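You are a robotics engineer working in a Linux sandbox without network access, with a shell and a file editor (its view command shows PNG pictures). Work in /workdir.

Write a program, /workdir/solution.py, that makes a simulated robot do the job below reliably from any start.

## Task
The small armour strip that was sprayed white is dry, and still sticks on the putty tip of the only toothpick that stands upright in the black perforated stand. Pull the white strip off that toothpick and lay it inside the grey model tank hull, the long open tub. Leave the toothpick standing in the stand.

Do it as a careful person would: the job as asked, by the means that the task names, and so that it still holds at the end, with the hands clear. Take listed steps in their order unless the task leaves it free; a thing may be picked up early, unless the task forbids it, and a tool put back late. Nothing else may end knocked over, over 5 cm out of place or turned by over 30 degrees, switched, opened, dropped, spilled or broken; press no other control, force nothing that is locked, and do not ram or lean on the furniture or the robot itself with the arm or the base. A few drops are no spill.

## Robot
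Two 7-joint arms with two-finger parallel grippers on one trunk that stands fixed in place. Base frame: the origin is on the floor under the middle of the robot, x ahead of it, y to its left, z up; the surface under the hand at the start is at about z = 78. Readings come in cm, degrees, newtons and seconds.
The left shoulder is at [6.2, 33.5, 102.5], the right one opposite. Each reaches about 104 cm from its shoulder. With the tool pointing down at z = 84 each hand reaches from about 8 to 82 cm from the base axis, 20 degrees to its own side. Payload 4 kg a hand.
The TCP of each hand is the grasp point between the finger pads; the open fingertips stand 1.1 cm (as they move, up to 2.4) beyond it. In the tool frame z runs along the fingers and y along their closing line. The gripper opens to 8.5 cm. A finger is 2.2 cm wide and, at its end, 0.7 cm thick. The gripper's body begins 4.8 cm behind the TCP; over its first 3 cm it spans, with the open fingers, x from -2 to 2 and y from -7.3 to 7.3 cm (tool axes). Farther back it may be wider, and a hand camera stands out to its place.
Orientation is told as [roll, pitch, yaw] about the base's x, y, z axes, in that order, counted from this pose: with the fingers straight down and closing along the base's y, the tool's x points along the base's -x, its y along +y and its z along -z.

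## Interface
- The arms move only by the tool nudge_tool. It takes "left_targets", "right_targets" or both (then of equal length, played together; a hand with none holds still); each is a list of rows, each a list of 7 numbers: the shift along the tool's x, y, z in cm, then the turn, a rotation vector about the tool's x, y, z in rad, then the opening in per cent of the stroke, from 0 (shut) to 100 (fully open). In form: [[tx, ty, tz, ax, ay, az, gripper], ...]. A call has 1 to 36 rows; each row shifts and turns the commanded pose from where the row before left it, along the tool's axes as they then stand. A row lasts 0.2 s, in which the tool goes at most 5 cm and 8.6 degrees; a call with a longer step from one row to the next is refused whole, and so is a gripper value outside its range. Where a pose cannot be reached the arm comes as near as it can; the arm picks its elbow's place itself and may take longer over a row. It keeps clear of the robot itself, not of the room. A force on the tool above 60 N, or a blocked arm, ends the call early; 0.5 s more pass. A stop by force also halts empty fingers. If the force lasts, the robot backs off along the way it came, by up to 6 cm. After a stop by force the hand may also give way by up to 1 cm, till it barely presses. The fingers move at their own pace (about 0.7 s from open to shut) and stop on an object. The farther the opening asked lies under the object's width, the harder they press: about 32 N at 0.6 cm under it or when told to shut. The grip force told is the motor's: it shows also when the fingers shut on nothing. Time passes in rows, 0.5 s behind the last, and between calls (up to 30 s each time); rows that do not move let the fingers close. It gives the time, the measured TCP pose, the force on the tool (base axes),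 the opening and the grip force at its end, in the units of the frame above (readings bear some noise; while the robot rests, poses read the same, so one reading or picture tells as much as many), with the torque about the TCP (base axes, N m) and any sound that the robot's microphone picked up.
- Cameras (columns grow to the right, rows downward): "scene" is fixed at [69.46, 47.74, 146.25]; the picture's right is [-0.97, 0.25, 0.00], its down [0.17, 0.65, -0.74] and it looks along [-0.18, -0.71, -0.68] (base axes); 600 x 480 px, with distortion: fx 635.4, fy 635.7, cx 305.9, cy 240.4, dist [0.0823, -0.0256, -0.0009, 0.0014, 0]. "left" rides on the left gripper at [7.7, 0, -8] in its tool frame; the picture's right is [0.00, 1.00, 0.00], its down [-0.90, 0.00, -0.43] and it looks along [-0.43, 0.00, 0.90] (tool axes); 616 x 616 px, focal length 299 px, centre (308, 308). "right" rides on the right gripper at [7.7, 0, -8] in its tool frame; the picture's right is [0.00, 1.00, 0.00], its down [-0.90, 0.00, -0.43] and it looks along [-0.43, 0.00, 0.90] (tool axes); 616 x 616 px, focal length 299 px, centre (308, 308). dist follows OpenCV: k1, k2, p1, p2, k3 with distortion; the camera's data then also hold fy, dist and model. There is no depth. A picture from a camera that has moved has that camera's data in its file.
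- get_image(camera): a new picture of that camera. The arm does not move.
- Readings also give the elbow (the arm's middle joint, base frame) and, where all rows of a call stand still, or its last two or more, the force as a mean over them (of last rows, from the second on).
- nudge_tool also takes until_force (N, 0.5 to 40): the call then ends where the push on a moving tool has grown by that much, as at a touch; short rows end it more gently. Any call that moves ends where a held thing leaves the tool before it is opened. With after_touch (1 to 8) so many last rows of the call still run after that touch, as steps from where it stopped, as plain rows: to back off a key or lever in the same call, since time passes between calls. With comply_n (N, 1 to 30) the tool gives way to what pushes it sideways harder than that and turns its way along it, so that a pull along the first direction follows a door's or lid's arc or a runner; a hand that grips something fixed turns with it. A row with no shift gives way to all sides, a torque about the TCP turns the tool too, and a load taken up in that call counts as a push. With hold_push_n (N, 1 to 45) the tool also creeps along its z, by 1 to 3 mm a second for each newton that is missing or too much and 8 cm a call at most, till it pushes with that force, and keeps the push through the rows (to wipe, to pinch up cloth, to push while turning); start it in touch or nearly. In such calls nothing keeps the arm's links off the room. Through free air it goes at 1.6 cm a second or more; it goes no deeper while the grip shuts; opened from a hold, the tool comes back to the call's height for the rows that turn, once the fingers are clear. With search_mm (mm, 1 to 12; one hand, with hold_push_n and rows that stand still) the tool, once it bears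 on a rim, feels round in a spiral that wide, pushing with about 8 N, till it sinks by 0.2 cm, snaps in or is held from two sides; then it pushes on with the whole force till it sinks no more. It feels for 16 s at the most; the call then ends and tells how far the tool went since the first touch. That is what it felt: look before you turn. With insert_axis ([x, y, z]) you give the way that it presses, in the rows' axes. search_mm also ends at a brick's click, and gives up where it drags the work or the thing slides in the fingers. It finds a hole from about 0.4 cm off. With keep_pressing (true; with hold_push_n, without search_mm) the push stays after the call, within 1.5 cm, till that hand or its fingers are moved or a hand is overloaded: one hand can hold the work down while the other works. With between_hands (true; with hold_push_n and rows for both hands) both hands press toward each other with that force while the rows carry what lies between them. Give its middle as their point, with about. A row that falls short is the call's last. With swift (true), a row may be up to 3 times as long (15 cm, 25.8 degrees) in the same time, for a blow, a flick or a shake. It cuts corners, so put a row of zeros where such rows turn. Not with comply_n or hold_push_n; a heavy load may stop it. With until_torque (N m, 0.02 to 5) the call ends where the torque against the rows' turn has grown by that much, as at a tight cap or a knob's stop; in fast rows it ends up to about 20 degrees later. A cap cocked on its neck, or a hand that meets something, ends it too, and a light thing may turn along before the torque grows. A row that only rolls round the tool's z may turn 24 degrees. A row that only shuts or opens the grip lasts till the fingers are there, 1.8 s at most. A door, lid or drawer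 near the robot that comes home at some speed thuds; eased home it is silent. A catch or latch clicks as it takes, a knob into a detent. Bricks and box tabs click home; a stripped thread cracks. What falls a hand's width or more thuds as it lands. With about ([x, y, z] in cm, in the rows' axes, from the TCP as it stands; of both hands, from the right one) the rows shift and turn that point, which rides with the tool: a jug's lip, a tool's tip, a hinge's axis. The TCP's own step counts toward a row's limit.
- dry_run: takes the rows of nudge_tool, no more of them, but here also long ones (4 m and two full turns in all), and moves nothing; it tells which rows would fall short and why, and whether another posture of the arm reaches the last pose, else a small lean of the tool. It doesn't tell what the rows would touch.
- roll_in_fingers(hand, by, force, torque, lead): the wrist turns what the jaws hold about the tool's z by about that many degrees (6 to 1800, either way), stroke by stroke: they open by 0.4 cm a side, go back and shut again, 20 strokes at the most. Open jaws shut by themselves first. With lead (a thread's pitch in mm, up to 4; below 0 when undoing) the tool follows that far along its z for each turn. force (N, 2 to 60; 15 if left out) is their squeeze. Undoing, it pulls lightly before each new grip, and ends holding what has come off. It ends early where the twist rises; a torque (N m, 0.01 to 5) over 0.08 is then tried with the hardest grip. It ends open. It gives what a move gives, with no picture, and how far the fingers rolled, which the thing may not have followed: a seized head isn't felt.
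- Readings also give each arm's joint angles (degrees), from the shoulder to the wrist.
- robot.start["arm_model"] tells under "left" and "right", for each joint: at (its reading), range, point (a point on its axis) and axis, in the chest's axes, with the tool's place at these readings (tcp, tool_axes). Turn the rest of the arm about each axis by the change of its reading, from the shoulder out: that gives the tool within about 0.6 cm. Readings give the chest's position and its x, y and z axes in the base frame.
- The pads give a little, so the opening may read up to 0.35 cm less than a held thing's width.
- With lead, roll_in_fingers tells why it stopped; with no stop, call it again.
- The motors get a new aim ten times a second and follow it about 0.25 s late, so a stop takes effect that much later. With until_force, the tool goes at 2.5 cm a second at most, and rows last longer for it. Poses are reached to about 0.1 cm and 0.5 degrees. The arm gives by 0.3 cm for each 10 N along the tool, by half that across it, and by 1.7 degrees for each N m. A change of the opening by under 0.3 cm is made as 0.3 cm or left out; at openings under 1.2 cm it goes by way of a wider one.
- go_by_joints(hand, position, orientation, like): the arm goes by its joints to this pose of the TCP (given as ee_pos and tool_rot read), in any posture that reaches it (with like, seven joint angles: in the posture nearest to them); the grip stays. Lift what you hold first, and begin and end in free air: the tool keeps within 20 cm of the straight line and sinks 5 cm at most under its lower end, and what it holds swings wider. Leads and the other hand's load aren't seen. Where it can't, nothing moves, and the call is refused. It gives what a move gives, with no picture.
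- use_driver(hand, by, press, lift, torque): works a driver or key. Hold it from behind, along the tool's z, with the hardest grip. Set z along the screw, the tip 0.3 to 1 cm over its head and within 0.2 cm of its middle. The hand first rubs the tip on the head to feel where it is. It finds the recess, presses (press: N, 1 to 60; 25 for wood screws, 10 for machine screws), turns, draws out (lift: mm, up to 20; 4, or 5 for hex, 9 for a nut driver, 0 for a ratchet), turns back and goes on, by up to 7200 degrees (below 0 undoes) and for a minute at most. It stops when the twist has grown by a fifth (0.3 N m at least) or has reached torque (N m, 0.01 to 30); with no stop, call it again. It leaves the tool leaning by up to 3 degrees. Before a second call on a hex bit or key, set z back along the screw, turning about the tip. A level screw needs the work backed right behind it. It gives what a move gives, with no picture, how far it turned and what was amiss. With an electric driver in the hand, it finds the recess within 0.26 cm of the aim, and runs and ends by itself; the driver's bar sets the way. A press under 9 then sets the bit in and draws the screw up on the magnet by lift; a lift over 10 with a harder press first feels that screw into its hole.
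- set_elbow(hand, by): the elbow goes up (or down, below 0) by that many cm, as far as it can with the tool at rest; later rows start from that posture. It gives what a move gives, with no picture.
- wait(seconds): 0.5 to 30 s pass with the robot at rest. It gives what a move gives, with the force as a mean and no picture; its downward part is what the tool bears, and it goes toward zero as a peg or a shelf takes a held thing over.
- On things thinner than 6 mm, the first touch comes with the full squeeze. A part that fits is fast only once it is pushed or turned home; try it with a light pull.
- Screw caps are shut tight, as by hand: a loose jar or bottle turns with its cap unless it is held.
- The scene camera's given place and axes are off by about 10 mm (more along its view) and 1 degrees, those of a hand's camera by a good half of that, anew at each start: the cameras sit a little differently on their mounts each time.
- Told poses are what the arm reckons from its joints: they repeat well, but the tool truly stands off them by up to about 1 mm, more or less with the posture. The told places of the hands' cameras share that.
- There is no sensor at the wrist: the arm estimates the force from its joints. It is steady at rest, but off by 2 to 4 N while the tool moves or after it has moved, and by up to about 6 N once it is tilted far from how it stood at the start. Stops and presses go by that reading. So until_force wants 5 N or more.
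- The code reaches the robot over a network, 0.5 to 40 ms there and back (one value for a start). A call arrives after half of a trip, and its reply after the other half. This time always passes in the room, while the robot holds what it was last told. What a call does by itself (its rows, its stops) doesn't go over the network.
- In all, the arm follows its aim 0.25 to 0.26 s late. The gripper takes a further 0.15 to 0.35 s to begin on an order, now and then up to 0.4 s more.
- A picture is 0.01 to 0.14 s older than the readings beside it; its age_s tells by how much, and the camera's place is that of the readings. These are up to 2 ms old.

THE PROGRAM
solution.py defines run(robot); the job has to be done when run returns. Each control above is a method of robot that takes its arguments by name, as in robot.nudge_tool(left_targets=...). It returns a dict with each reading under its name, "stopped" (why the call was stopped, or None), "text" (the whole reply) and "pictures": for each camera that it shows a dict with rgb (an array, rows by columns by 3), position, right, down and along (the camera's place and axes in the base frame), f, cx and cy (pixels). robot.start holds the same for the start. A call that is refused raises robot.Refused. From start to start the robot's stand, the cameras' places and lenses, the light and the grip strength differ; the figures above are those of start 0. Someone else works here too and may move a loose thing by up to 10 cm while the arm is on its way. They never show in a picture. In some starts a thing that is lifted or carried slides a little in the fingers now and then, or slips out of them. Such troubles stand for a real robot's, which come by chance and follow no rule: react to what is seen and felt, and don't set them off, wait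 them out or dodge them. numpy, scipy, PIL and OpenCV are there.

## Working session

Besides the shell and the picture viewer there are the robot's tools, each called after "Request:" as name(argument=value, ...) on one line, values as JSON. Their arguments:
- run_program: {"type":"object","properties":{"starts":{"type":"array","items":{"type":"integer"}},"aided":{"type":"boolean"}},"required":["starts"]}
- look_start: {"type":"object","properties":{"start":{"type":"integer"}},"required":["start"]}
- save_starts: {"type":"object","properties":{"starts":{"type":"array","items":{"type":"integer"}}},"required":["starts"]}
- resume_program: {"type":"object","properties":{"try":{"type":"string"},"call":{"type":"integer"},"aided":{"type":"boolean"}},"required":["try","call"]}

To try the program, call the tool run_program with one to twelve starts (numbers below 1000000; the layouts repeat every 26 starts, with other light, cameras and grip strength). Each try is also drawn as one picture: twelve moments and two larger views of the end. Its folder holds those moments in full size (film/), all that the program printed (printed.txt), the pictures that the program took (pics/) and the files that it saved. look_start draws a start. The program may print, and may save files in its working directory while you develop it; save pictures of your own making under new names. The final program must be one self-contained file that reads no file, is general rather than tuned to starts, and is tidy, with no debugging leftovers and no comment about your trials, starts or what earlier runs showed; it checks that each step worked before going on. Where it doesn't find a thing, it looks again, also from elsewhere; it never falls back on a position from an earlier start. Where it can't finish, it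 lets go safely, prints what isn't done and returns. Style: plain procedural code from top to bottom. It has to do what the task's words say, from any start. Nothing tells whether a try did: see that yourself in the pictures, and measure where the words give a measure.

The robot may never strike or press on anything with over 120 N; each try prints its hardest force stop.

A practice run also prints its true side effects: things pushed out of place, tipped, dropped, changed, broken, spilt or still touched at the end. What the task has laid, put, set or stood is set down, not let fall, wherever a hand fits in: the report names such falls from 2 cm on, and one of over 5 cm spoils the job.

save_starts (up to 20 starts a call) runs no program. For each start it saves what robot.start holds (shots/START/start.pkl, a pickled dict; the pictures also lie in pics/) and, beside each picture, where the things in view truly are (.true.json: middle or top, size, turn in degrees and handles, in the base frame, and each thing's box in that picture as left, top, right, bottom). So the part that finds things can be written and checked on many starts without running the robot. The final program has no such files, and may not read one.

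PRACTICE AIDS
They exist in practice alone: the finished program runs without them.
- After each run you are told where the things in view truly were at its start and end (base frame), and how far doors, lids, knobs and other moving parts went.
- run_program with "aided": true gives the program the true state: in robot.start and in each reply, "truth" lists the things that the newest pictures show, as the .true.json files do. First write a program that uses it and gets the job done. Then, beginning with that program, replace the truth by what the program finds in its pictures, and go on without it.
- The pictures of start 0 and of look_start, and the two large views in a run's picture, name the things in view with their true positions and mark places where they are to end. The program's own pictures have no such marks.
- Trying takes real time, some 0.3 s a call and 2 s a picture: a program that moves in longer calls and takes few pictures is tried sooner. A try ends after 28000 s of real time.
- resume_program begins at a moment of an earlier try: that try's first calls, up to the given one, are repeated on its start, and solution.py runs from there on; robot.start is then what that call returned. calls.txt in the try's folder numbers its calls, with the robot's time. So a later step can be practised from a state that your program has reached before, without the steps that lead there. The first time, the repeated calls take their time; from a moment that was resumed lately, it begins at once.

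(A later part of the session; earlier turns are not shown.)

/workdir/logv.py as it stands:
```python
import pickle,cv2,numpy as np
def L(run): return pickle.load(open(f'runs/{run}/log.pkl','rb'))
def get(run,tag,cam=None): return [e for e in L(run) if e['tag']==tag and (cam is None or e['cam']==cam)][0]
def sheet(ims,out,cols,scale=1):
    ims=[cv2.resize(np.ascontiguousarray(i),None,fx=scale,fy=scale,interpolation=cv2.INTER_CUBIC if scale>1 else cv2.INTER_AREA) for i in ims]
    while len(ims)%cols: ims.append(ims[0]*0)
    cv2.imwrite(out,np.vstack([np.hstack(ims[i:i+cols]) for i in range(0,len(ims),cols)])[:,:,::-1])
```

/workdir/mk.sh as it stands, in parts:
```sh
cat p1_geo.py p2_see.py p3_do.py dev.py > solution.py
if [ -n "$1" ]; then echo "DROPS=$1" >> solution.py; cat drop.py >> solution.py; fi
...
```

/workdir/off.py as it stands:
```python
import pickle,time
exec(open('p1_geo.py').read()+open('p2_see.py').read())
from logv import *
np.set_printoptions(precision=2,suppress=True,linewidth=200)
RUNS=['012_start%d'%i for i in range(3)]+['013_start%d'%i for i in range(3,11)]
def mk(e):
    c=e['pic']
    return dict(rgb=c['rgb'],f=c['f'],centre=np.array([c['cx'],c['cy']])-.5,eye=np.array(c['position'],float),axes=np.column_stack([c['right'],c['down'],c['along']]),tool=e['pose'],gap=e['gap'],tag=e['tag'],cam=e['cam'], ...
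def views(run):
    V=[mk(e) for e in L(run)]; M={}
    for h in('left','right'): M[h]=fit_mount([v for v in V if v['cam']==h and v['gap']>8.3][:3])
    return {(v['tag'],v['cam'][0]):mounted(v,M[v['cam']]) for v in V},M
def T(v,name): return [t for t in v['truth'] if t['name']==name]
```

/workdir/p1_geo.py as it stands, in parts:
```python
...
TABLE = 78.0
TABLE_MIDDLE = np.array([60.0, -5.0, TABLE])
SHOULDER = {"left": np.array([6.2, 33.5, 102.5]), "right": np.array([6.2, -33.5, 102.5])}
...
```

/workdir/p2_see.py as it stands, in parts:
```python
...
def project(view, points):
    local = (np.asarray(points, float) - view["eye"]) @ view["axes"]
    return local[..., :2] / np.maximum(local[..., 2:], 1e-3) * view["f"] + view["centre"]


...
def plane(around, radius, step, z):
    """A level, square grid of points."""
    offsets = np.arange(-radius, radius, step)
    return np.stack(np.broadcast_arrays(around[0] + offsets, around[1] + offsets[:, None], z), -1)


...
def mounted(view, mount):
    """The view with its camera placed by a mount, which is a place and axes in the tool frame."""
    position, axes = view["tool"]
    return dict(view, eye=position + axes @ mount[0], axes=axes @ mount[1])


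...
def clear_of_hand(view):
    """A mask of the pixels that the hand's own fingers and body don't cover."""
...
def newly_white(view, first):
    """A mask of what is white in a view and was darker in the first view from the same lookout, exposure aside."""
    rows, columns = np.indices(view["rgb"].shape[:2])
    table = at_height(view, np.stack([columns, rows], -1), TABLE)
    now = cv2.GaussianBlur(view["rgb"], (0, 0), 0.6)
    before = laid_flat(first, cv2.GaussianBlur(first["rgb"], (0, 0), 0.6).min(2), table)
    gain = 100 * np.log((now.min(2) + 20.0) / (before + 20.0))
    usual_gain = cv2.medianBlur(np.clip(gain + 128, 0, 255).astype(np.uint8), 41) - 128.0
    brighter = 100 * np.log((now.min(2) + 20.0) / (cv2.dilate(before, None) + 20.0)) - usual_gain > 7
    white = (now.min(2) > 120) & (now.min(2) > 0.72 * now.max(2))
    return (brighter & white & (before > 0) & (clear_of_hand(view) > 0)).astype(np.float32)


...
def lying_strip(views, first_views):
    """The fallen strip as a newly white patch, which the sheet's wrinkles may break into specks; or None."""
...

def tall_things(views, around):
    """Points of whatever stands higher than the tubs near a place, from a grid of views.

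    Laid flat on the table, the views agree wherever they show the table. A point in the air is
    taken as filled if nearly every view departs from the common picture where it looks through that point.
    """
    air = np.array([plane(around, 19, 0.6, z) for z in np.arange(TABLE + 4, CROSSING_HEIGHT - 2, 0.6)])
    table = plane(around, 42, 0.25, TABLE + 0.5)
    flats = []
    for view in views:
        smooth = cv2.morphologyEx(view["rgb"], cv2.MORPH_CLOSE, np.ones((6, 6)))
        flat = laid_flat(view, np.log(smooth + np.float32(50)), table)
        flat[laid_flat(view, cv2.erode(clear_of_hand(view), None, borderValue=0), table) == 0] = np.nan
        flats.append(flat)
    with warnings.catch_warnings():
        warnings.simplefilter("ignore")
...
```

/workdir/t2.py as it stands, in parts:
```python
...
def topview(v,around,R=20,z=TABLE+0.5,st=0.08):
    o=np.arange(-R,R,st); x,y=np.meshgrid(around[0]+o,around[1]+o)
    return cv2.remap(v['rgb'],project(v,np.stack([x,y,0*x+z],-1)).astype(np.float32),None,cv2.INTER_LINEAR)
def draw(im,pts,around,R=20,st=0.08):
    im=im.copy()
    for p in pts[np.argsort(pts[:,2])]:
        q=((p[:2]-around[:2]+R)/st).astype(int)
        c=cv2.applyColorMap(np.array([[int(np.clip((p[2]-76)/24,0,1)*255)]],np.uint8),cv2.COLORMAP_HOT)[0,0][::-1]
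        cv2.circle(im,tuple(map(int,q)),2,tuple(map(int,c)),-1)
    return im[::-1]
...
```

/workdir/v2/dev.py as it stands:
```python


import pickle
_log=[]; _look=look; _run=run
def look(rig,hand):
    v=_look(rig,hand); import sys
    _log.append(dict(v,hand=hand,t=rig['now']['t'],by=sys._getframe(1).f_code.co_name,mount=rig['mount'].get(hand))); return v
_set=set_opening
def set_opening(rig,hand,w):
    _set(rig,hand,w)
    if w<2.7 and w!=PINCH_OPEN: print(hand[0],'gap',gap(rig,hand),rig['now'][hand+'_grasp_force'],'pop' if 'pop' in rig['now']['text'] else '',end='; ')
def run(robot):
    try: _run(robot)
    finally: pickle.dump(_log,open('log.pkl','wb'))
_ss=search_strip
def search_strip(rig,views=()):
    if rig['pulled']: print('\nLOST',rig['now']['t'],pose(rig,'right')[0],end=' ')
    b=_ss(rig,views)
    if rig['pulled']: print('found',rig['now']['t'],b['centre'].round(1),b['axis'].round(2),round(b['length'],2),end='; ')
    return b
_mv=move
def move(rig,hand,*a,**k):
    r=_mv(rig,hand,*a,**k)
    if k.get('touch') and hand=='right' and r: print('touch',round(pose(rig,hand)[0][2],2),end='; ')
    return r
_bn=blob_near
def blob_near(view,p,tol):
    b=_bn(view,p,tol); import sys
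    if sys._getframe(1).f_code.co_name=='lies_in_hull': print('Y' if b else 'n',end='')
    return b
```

Request:
run_program(starts=[1,2], aided=true)

```text
start 1: the program ran to its end; ended at 548 s after 326 calls; force stops 0; side effects: none; picture: runs/034_start1/film.png
truly, at the start (base frame, cm): toothpick with putty middle [74.5, -16.9, 81.3], turned -10.0 degrees; airbrush trigger middle [60.5, 0.4, 92.0], turned to -0.0 degrees (shut 0.0, open 22.0); airbrush middle [59.1, -0.5, 90.8], turned -134.0 degrees; airbrush needle stop middle [54.5, -5.5, 93.9], turned to 0.0 degrees (shut 0.0, open 270.0); model stowage box middle [56.0, 25.0, 79.0], turned -80.0 degrees; mixing cup middle [64.0, 28.5, 80.0], turned -90.0 degrees; long side armour plate middle [55.3, 31.9, 78.2], turned -84.0 degrees; model tank hull middle [68.0, 17.4, 79.6], turned -90.0 degrees; toothpick with putty middle [64.9, 6.1, 78.3], turned 59.0 degrees; mixing cup middle [63.0, 34.5, 80.0], turned -90.0 degrees; paint jar cap middle [72.0, 29.5, 82.6], turned -98.0 degrees; small bent armour plate middle [67.4, 4.1, 78.5], turned 59.0 degrees; paint jar middle [72.0, 29.5, 80.5], turned -98.0 degrees; airbrush holder middle [57.7, -3.5, 85.2], turned -90.0 degrees; short side armour plate middle [56.3, 39.7, 78.2], turned -98.0 degrees; paint jar cap middle [73.2, 35.3, 82.6], turned -86.0 degrees
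truly, at the end (base frame, cm): toothpick with putty middle [74.5, -16.9, 81.3], turned -10.0 degrees; braided air hose middle [57.3, -28.0, 79.9]; pressure knob middle [64.5, -58.0, 91.6], turned to 150.0 degrees (shut 0.0, open 300.0); short side armour plate middle [56.3, 39.7, 78.2], turned -98.0 degrees; airbrush needle stop middle [54.5, -5.5, 93.9], turned to 0.0 degrees (shut 0.0, open 270.0); model tank turret middle [57.9, 52.5, 79.6], turned -42.0 degrees; long side armour plate middle [55.3, 31.9, 78.2], turned -84.0 degrees; sanding stick middle [52.5, -62.8, 78.3], turned -88.0 degrees; sanding stick middle [55.5, -62.4, 78.3], turned -90.0 degrees; model stowage box middle [56.0, 25.0, 79.0], turned -80.0 degrees; airbrush cup lid middle [63.0, -17.5, 78.5], turned -90.0 degrees; sanding stick middle [58.7, -61.9, 78.3], turned -92.0 degrees; mixing cup middle [63.0, 34.5, 80.0], turned -90.0 degrees; mixing cup middle [64.5, 40.5, 80.0], turned -90.0 degrees; spray-out pot middle [73.0, -28.0, 82.3], turned -90.0 degrees; plastic test spoon middle [73.3, -39.8, 78.4], turned 2.0 degrees
truly, parts that move: airbrush trigger turns from 0 (shut) to 22 (open) degrees: -0 at the start, -0 to -0 on the way, -0 at the end; airbrush needle stop turns from 0 (shut) to 270 (open) degrees: 0 at the start, 0 to 0 on the way, 0 at the end; pressure knob turns from 0 (shut) to 300 (open) degrees: 150 at the start, 150 to 150 on the way, 150 at the end; shaker cup slides from 0 (shut) to 4 (open) mm: -0 at the start, -0 to -0 on the way, -0 at the end; turntable platter turns from 0 (shut) to 360 (open) degrees: 0 at the start, 0 to 0 on the way, 0 at the end; extractor switch turns from -12 (shut) to 12 (open) degrees: -12 at the start, -12 to -12 on the way, -12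 at the end
r 2.75; l 0.2; 
t 138 [72.6 13.4 78.3] 90 2.4; true [([72.8, 13.2, 78.2], 89.0)]; by [ 0.  -9.5]; push [0.17 0.49] dz -0.18 True; 
t 203 [72.6 13.5 78.3] 90 2.0; true [([72.8, 13.1, 78.2], 89.0)]; by [ 0.  -9.5]; push [0.17 0.49] dz -0.19 True; 
t 270 [72.6 13.3 78.3] 90 2.5; true [([72.8, 13.0, 78.2], 90.0)]; by [ 0.  -9.5]; push [0.17 0.49] dz -0.19 True; 
t 335 [ 58.6 -55.   78.3] 0 1.6; true [([72.4, 11.4, 78.2], 99.0)]; by [-5.2  5.2]; push [0.67 0.33] dz 0.46 False; 
t 427 [ 58.8 -54.7  78.5] 0 1.6; true [([72.4, 11.4, 78.2], 99.0)]; by [-9.  -5.2]; push [ 0.61 -0.46] dz -0.38 False; 
t 515 [ 58.8 -55.   78.2] 0 1.6; true [([72.4, 11.4, 78.2], 99.0)]; by [-5.1 -8.8]; Not done: the strip isn't laid in the hull; the right hand can't reach [ 34.3 -47.6 102. ].

start 2: the program ran to its end; ended at 698 s after 512 calls; force stops 0; side effects: strip was dropped, not set down; picture: runs/034_start2/film.png
truly, at the start (base frame, cm): toothpick with putty middle [69.5, -16.9, 81.3], turned -10.0 degrees; airbrush trigger middle [55.5, 0.4, 92.0], turned to -0.0 degrees (shut 0.0, open 22.0); airbrush middle [54.1, -0.5, 90.8], turned -134.0 degrees; airbrush needle stop middle [49.5, -5.5, 93.9], turned to 0.0 degrees (shut 0.0, open 270.0); braided air hose middle [52.3, -28.0, 79.9]; model stowage box middle [51.0, 25.0, 79.0], turned -80.0 degrees; airbrush cup lid middle [58.0, -17.5, 78.5], turned -90.0 degrees; toothpick with putty middle [59.9, 6.1, 78.3], turned 59.0 degrees; airbrush holder middle [52.7, -3.6, 85.2], turned -90.0 degrees; spray-out pot middle [68.0, -28.0, 82.3], turned -90.0 degrees; model tank hull middle [63.0, 17.4, 79.6], turned -90.0 degrees; small bent armour plate middle [62.4, 4.1, 78.5], turned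 59.0 degrees; painted armour strip middle [68.4, -16.6, 84.3], turned -10.0 degrees; mixing cup middle [59.0, 28.5, 80.0], turned -90.0 degrees; long side armour plate middle [50.3, 31.9, 78.2], turned -84.0 degrees; pressure knob middle [59.5, -58.0, 91.6], turned to 150.0 degrees (shut 0.0, open 300.0)
truly, at the end (base frame, cm): toothpick with putty middle [69.7, -16.5, 81.3], turned -14.0 degrees; airbrush trigger middle [55.5, 0.4, 92.0], turned to -0.0 degrees (shut 0.0, open 22.0); airbrush middle [54.1, -0.5, 90.8], turned -134.0 degrees; painted armour strip middle [64.0, 16.3, 78.7], turned 6.0 degrees; paint jar cap middle [67.0, 29.5, 82.6], turned -98.0 degrees; model tank hull middle [63.0, 17.4, 79.6], turned -90.0 degrees; airbrush needle stop middle [49.5, -5.5, 93.9], turned to 0.0 degrees (shut 0.0, open 270.0); small bent armour plate middle [62.4, 4.1, 78.5], turned 59.0 degrees; toothpick with putty middle [59.9, 6.1, 78.3], turned 59.0 degrees; paint jar middle [67.0, 29.5, 80.5], turned -98.0 degrees; mixing cup middle [59.0, 28.5, 80.0], turned -90.0 degrees; paint jar cap middle [68.2, 35.3, 82.6], turned -86.0 degrees; toothpick middle [83.7, 17.6, 78.6], turned -4.0 degrees; toothpick middle [84.2, 17.5, 78.6], turned -4.0 degrees; toothpick middle [84.7, 17.5, 78.6], turned -4.0 degrees; toothpick middle [85.2, 17.5, 78.6], turned -4.0 degrees
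truly, parts that move: airbrush trigger turns from 0 (shut) to 22 (open) degrees: -0 at the start, -0 to -0 on the way, -0 at the end; airbrush needle stop turns from 0 (shut) to 270 (open) degrees: 0 at the start, 0 to 0 on the way, 0 at the end; pressure knob turns from 0 (shut) to 300 (open) degrees: 150 at the start, 150 to 150 on the way, 150 at the end; compressor switch turns from -12 (shut) to 12 (open) degrees: 12 at the start, 12 to 12 on the way, 12 at the end; shaker cup slides from 0 (shut) to 4 (open) mm: -0 at the start, -0 to -0 on the way, -0 at the end; turntable platter turns from 0 (shut) to 360 (open) degrees: 0 at the start, 0 to 0 on the way, 0 at the end; extractor switch turns from -12 (shut) to 12 (open) degrees: -12 at the start, -12 to -12 on the way, -12 at the end
r 2.76; l 0.21; SLIP [ 68.   2. 102.]; 
t 126 [ 52.4 -50.4  78.2] 56 3.2; true []; grip [ 0.23 -0.15] dz 0.06 True; r 2.52; 
t 186 [ 52.5 -50.2  78.2] 57 3.2; true []; grip [ 0.12 -0.08] dz 0.03 True; r 2.45; 
t 244 [ 52.5 -50.2  78.2] 57 3.2; true []; by [-5.4  3.6]; push [ 0.35 -0.23] dz -0.12 True; 
t 311 [ 47.1 -47.6  78.2] 86 3.2; true []; grip [ 0.34 -0.02] dz 0.04 True; r 2.45; 
t 372 [ 47.1 -47.6  78.2] 88 3.1; true []; by [-6.5  2. ]; push [0. 0.] dz 0.01 True; 
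t 435 [ 41.5 -45.9  78.2] 74 3.3; true []; grip [0. 0.] dz 0.04 True; r 2.73; SLIP [ 52. -26. 102.]; 
t 495 [ 52.4 -29.5  78.4] 98 3.0; true []; grip [0.14 0.02] dz 0.2 True; r 2.69; 
t 561 [ 67.2 -12.9  79.5] 92 2.9; true []; grip [ 0.4  -0.07] dz 0.03 True; r 2.62; SLIP [ 53. -12.  95.]; 
t 622 [ 55.4 -12.9  78.2] 155 2.8; true []; grip [0. 0.] dz 0.14 True; r 2.62; SLIP [63. 13. 86.]; 
t 686 [64.6 16.4 79. ] 3 1.5; true [([64.0, 16.3, 78.7], 6.0)]; Not done: the strip isn't laid in the hull; it fell to [65. 16. 79.], where the hand can't get at it.
```

```bash
cd /workdir && cat > t10.py <<'EOF'
exec(open('off.py').read())
import sys
def scans(run):
    V=[v for v in L(run) if v['hand']=='right']; m=[v['mount'] for v in V if v['mount'] is not None][0]
    S=[mounted(v,m) if v['mount'] is None else v for v in V if v['by']=='scan']
    return [S[i:i+15] for i in range(0,len(S),15)]
def crop(v,P,im=None,R=30,N=150):
    q=project(v,np.array(P,float)); k=N/(2*R); M=np.array([[k,0,N/2-k*q[0]],[0,k,N/2-k*q[1]]])
    return cv2.warpAffine(v['rgb'] if im is None else im,M,(N,N),flags=cv2.INTER_LINEAR)
if __name__=='__main__':
    S=scans('034_start1'); F=S[0]; N=S[4]; masks=[newly_white(v,f) for v,f in zip(N,F)]
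    rows=[]
    for P in([58.6,-55,78.3],[72.4,11.4,78.3]):
        sc=[crop(v,P,m,12).sum()/39 for v,m in zip(N,masks)]; print(np.round(sc))
        idx=np.argsort(sc)[::-1][:7]
        rows+=[crop(F[i],P) for i in idx]
        for i in idx:
            im=N[i]['rgb'].copy(); im[masks[i]>0]=(255,0,0); rows.append(crop(N[i],P,im))
    sheet(rows,'m1.png',7)
EOF
python3 t10.py
```

```text
[ 5.  5.  4. 15.  0.  0.  6.  1.  0.  5.  2. 10. 19.  0.  0.]
[ 0.  0.  2.  4.  1. 14. 18. 23.  0.  0.  0.  0. 21. 22. 10.]
```

View /workdir/m1.png

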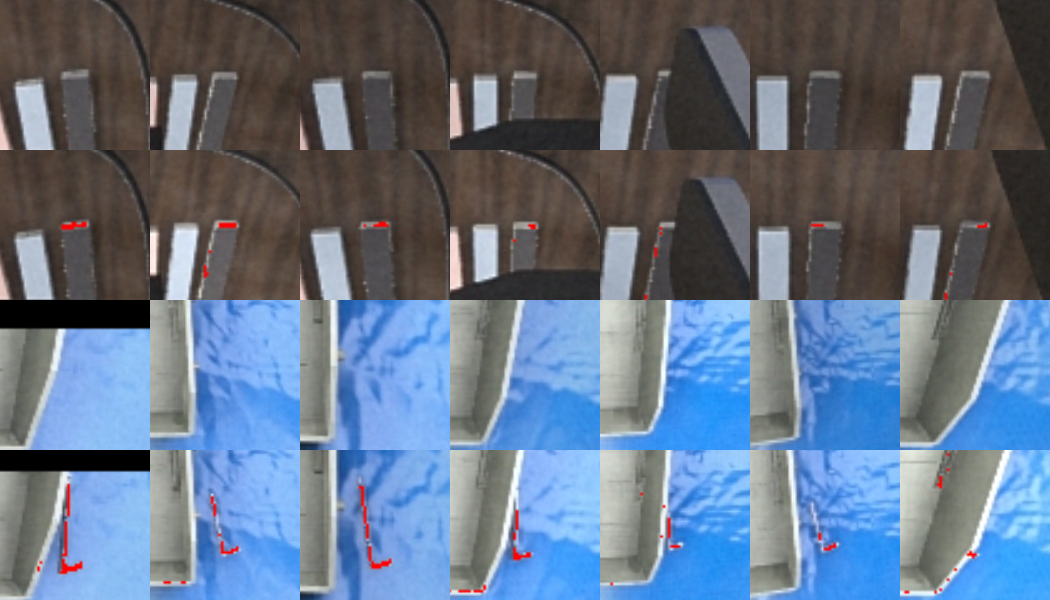

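```bash
cd /workdir && python3 - <<'EOF'
s=open('p2_see.py').read()
s=s.replace('''    """A mask of what is white in a view and was darker in the first view from the same lookout, exposure aside."""''','''    """How surely (0 to 1) each pixel is white and was darker in the first view from the same lookout, exposure aside."""''')
s=s.replace('''    brighter = 100 * np.log((now.min(2) + 20.0) / (cv2.dilate(before, None) + 20.0)) - usual_gain > 7
    white = (now.min(2) > 120) & (now.min(2) > 0.72 * now.max(2))
    return (brighter & white & (before > 0) & (clear_of_hand(view) > 0)).astype(np.float32)
''','''    brighter = 100 * np.log((now.min(2) + 20.0) / (cv2.dilate(before, None) + 20.0)) - usual_gain
    white = np.clip((now.min(2) - 115.0) / 50, 0, 1) * (now.min(2) > 0.65 * now.max(2))
    return (np.clip((brighter - 4) / 8, 0, 1) * white * (before > 0) * clear_of_hand(view)).astype(np.float32)
''')
s=s.replace('''def tall_things(views, around):
    """Points of whatever stands higher than the tubs near a place, from a grid of views.''','''def tall_things(views):
    """Points of whatever stands higher than the tubs, from a grid of views.''')
s=s.replace('''plane(around, 19, 0.6, z)''','plane(TABLE_MIDDLE, 40, 0.6, z)').replace("plane(around, 42, 0.25, TABLE + 0.5)","plane(TABLE_MIDDLE, 62, 0.25, TABLE + 0.5)")
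open('p2_see.py','w').write(s)
g=open('p1_geo.py').read()
g=g.replace("TABLE_MIDDLE = np.array([60.0, -5.0, TABLE])","TABLE_MIDDLE = np.array([60.0, -10.0, TABLE])")
open('p1_geo.py','w').write(g)
EOF
cat > t11.py <<'EOF'
exec(open('t10.py').read().split("if __name__")[0])
exec(open('t2.py').read().split("if __name__")[0].split("\n",1)[1])
ims=[]
for run in('032_start0','034_start1','034_start2'):
    S=scans(run)
    t=time.time(); pts=tall_things(S[0]); print(run,len(pts),round(time.time()-t,1))
    ims.append(draw(np.median([topview(v,TABLE_MIDDLE,42,st=0.12) for v in S[0][5:12]],0).astype(np.uint8),pts,TABLE_MIDDLE,42,0.12)[:,170:])
    for N in S[1:]:
        b=lying_strip(N,S[0]); print('   ',b and (b['centre'].round(1),round(np.degrees(np.arctan2(b['axis'][1],b['axis'][0]))%180),round(float(b['length']),1)),end='')
    print()
sheet(ims,'m1.png',3,0.85)
EOF
python3 t11.py
```

```text
032_start0 5202 1.9
    (array([76.1,  6.9, 78.2]), 90, 2.6)    (array([76.1,  7.3, 78.4]), 90, 2.7)    (array([75.3,  7.3, 78.3]), 90, 2.8)    (array([76.1,  4.1, 78.2]), 99, 2.6)    (array([77.6,  4.4, 78.2]), 100, 2.7)    (array([ 75.5, -14.1,  79.3]), 128, 2.7)
034_start1 5255 1.9
    (array([72.7, 13.3, 78.3]), 90, 2.5)    (array([72.6, 13.2, 78.4]), 90, 2.5)    (array([72.6, 13.2, 78.3]), 90, 2.6)    (array([72.5, 11. , 78.2]), 97, 1.8)    (array([72.1, 11.2, 78.2]), 119, 2.6)    (array([72.1, 11.2, 78.4]), 116, 2.6)
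034_start2 4676 1.9
    (array([ 52.4, -50.4,  78.2]), 55, 3.1)    (array([ 52.5, -50.2,  78.2]), 57, 3.1)    (array([ 52.5, -50.2,  78.2]), 57, 3.1)    (array([ 47.1, -47.6,  78.2]), 87, 3.1)    (array([ 47.1, -47.5,  78.2]), 86, 3.1)    (array([ 41.5, -45.9,  78.2]), 73, 3.1)    (array([ 52.4, -29.5,  78.3]), 98, 2.9)    (array([ 67.2, -12.9,  79.5]), 92, 2.9)    (array([ 55.4, -12.9,  78.2]), 155, 2.9)    (array([64.6, 16.4, 79. ]), 180, 1.3)
```

View /workdir/m1.png

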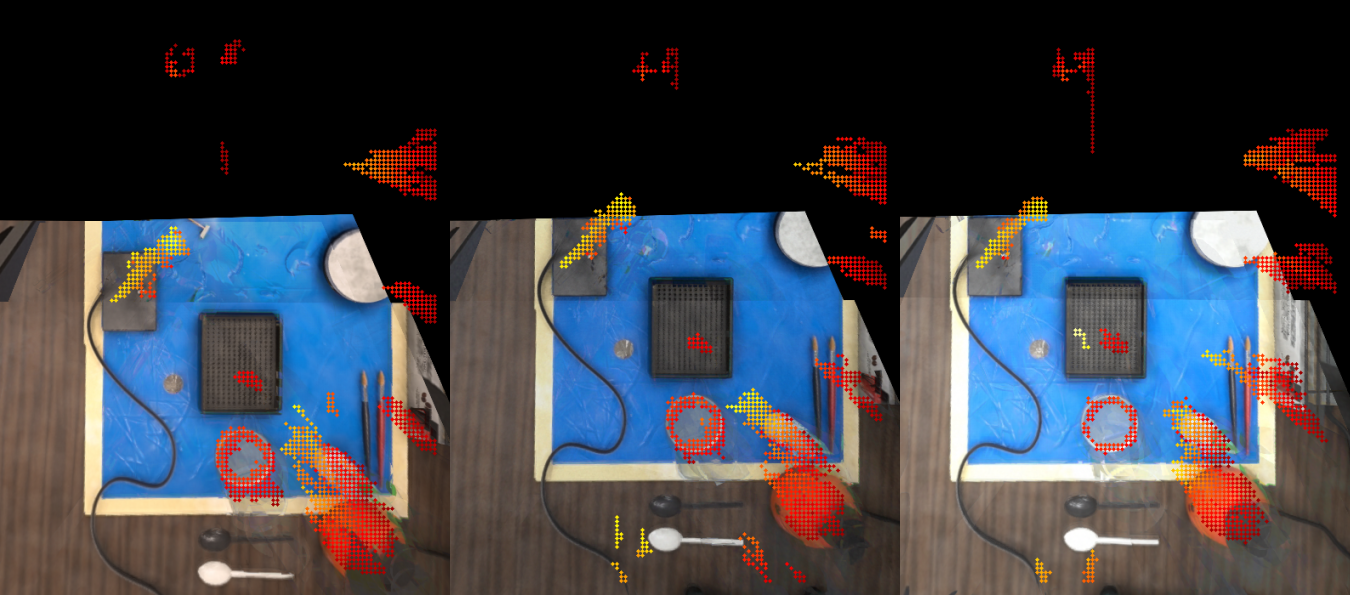

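```bash
cd /workdir && ls && cat mk.sh && cat p1_geo.py && cat dev.py && cat drop.py
```

```text
cal.pkl
cal.py
cams.py
dev.py
drop.py
e1.py
e2.py
e3.py
e4.py
e5.py
e6.py
e7.py
e8.py
e9.py
good_v1.py
good_v2.py
kin.py
lib.py
logv.py
m1.png
m2.png
m3.png
m4.png
mk.sh
mont.py
off.py
p1_geo.py
p2_see.py
p3_do.py
pics
runs
shots
solution.py
start0
summ.py
summ2.py
t1.py
t10.py
t11.py
t2.py
t3.py
t4.py
t5.py
t6.py
t7.py
t8.py
t9.py
v2
views.pkl
vox.py
x1.py
x2.py
x3.py
x4.py
x5.py
x6.py
zoom.py
cat p1_geo.py p2_see.py p3_do.py dev.py > solution.py
if [ -n "$1" ]; then echo "DROPS=$1" >> solution.py; cat drop.py >> solution.py; fi
python3 -m pyflakes solution.py 2>/dev/null | grep -v redefinition; python3 -c "import solution"
import contextlib
import itertools
import warnings

import cv2
import numpy as np
from scipy.ndimage import label, map_coordinates
from scipy.optimize import least_squares
from scipy.spatial.transform import Rotation

# Lengths are in cm and angles in degrees, in the base frame unless said otherwise.
UP = np.array([0.0, 0.0, 1.0])
TABLE = 78.0
TABLE_MIDDLE = np.array([60.0, -10.0, TABLE])
SHOULDER = {"left": np.array([6.2, 33.5, 102.5]), "right": np.array([6.2, -33.5, 102.5])}
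WRIST_BEHIND_TCP = 31.0
WRIST_REACH = 71.0
STROKE = 8.5

STRIP_LENGTH, STRIP_WIDTH, LYING_HEIGHT = 2.8, 1.1, 0.4
# The two open tubs: outer size, and the least brightness of their colourless material in a picture.
HULL = dict(length=17.2, width=5.4, height=3.0, brightness=40)
STAND = dict(length=13.7, width=10.9, height=2.3, brightness=-10)
PLATE = TABLE + 1.6  # the stand's perforated plate

# The TCP's height for looking round, for crossing over tall things and for carrying the strip.
LOOKOUT_HEIGHT, CROSSING_HEIGHT, CARRY_HEIGHT = 106.0, 102.0, 91.0
# Places (x, y) from which each hand scans its side of the table, and its yaw there.
LOOKOUTS = {"left": [(53, 16), (50, 24), (54, 8), (44, 14), (54, 32)],
            "right": [(x, y) for column, x in enumerate((44, 56, 68)) for y in (-32, -20.5, -9, 2.5, 14)[::(-1) ** column]]}
LOOKOUT_YAW = {"left": 0, "right": -90}
LEFT_REST = (34, 42)

HOVER = 5.5                          # over the place of setting down or picking up
GRIP_DEPTH, PINCH_DEPTH = 1.85, 1.7  # how far beyond the TCP the strip and the toothpick are held
SQUEEZED = STRIP_LENGTH - 0.33       # the opening asked for to hold the strip by its ends
PINCH_OPEN = 2.0
TOUCH = 6.0                          # N
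ATTEMPTS = 14

# Edges of an open finger pad in the tool frame, y counted from the pad's inner face:
# start, end, a direction towards the brighter side, number of sample points.
PAD_EDGES = [
    ((1.1, 0.175, -2.43), (1.1, 0.175, 0.6), (0, 1, 0), 12),
    ((1.1, 0.69, -2.43), (1.1, 0.69, -0.5), (0, -1, 0), 8),
    ((1.1, 0.3, -2.63), (1.1, 0.57, -2.63), (0, 0, 1), 5),
    ((1.1, 0.03, 0.8), (1.1, 0.14, 0.8), (0, 0, 1), 3),
    ((0.7, 0.01, 1.09), (-0.8, 0.01, 1.09), (0, 0, 1), 10),
    ((-1.07, 0.01, 0.3), (-1.07, 0.01, -1.6), (-1, 0, 0), 8),
]


class Unfinished(Exception):
    """Raised with the reason why the job cannot go on."""


class Slipped(Exception):
    """Raised when the strip has left the fingers."""


# ---------------------------------------------------------------- geometry

def unit(vector):
    return np.asarray(vector, float) / np.linalg.norm(vector)


def turn(axis, degrees):
    return Rotation.from_rotvec(unit(axis) * np.radians(degrees)).as_matrix()


def tool_axes(roll=0.0, pitch=0.0, yaw=0.0):
    """The tool's axes, as columns, for an orientation as the robot tells it."""
    return Rotation.from_euler("xyz", [roll, pitch, yaw], degrees=True).as_matrix() @ np.diag([-1.0, 1.0, -1.0])


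def frame(z, x):
    """Axes with this z, and with an x as near to the given one as can be."""
    z = unit(z)
    x = unit(x - z * (x @ z))
    return np.column_stack([x, np.cross(z, x), z])


def in_reach(hand, position, axes):
    return np.linalg.norm(position - WRIST_BEHIND_TCP * axes[:, 2] - SHOULDER[hand]) < WRIST_REACH


def leaned(hand, position, axes):
    """The axes, leaned towards the shoulder just as far as the reach demands."""
    hinge = np.cross(UP, SHOULDER[hand] - position)
    options = Rotation.from_rotvec(np.outer(np.radians(range(0, 60, 2)), unit(hinge))).as_matrix() @ axes
    return next((option for option in options if in_reach(hand, position, option)), options[-1])


def fingertip(gap):
    """How far the fingertips stand beyond the TCP at this opening."""
    return np.interp(gap, [0.0, 2.8, 4.5, 6.5, STROKE], [2.4, 2.35, 2.17, 1.75, 1.1])



import pickle, sys
np.set_printoptions(precision=2,suppress=True,linewidth=200)
_log=[]; _look=look; _run=run; _R={}
def _P(*a): print(*a,end='; ')
def look(rig,hand):
    v=_look(rig,hand); f=sys._getframe(1)
    while f.f_code.co_name in('look_from','<listcomp>'): f=f.f_back
    _log.append(dict(v,hand=hand,t=rig['now']['t'],by=f.f_code.co_name,mount=rig['mount'].get(hand))); _R['rig']=rig; return v
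_set=set_opening
def set_opening(rig,hand,w):
    _set(rig,hand,w)
    if w<2.7 and w!=PINCH_OPEN: _P(hand[0],gap(rig,hand))
def run(robot):
    try: _run(robot)
    finally:
        if _R['rig'].get('dev_lost') or not _R['rig']['laid']: pickle.dump(_log,open('log.pkl','wb'))
_rf=lying_strip
def lying_strip(views,first):
    b=_rf(views,first); rig=_R['rig']; rig['dev_lost']=1; print('\nt',round(rig['now']['t']),end=' ')
    _P(*((b['centre'].round(1),round(np.degrees(np.arctan2(b['axis'][1],b['axis'][0]))%180),round(float(b['length']),1)) if b else ('none',)))
    if 'truth' in rig['robot'].start:
        _P('true',[(t['centre'],t['yaw']%180) for t in rig['robot'].get_image(camera='right')['truth'] if 'strip' in t['name']])
    return b
_fd=feel_down
def feel_down(rig,p,a):
    r=_fd(rig,p,a); _P('grip' if rig['opening']['right'] else 'push',a[:2,2],'dz',round(pose(rig,'right')[0][2]-p[2],2),r); return r
_sl=push_on_floor
def push_on_floor(rig,push):
    _P('by',(push['end']-push['start'])[:2].round(1)); _sl(rig,push)
_mv=move
def move(rig,hand,*a,**k):
    try: return _mv(rig,hand,*a,**k)
    except Slipped: _P('SLIP',pose(rig,'right')[0].round()); raise
_bn=blob_near
def blob_near(view,p,tol):
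    b=_bn(view,p,tol)
    if sys._getframe(1).f_code.co_name=='lies_in_hull': print('Y' if b else 'n',end='')
    return b

_carry=carry
def carry(rig,height):
    if not DROPS: return _carry(rig,height)
    x,y,z,th=DROPS.pop(0)
    off=np.round((rig['toothpick']['foot'][:2]-[74.7,-22])/5)*5
    p=np.array([x+off[0],y+off[1],z]); a=frame(-UP,turn(UP,th)[:,0])
    rise(rig,'right',102)
    move_leaning(rig,'right',np.append(p[:2],102),a); move_leaning(rig,'right',p,a)
    set_opening(rig,'right',4.0); raise Slipped()
```

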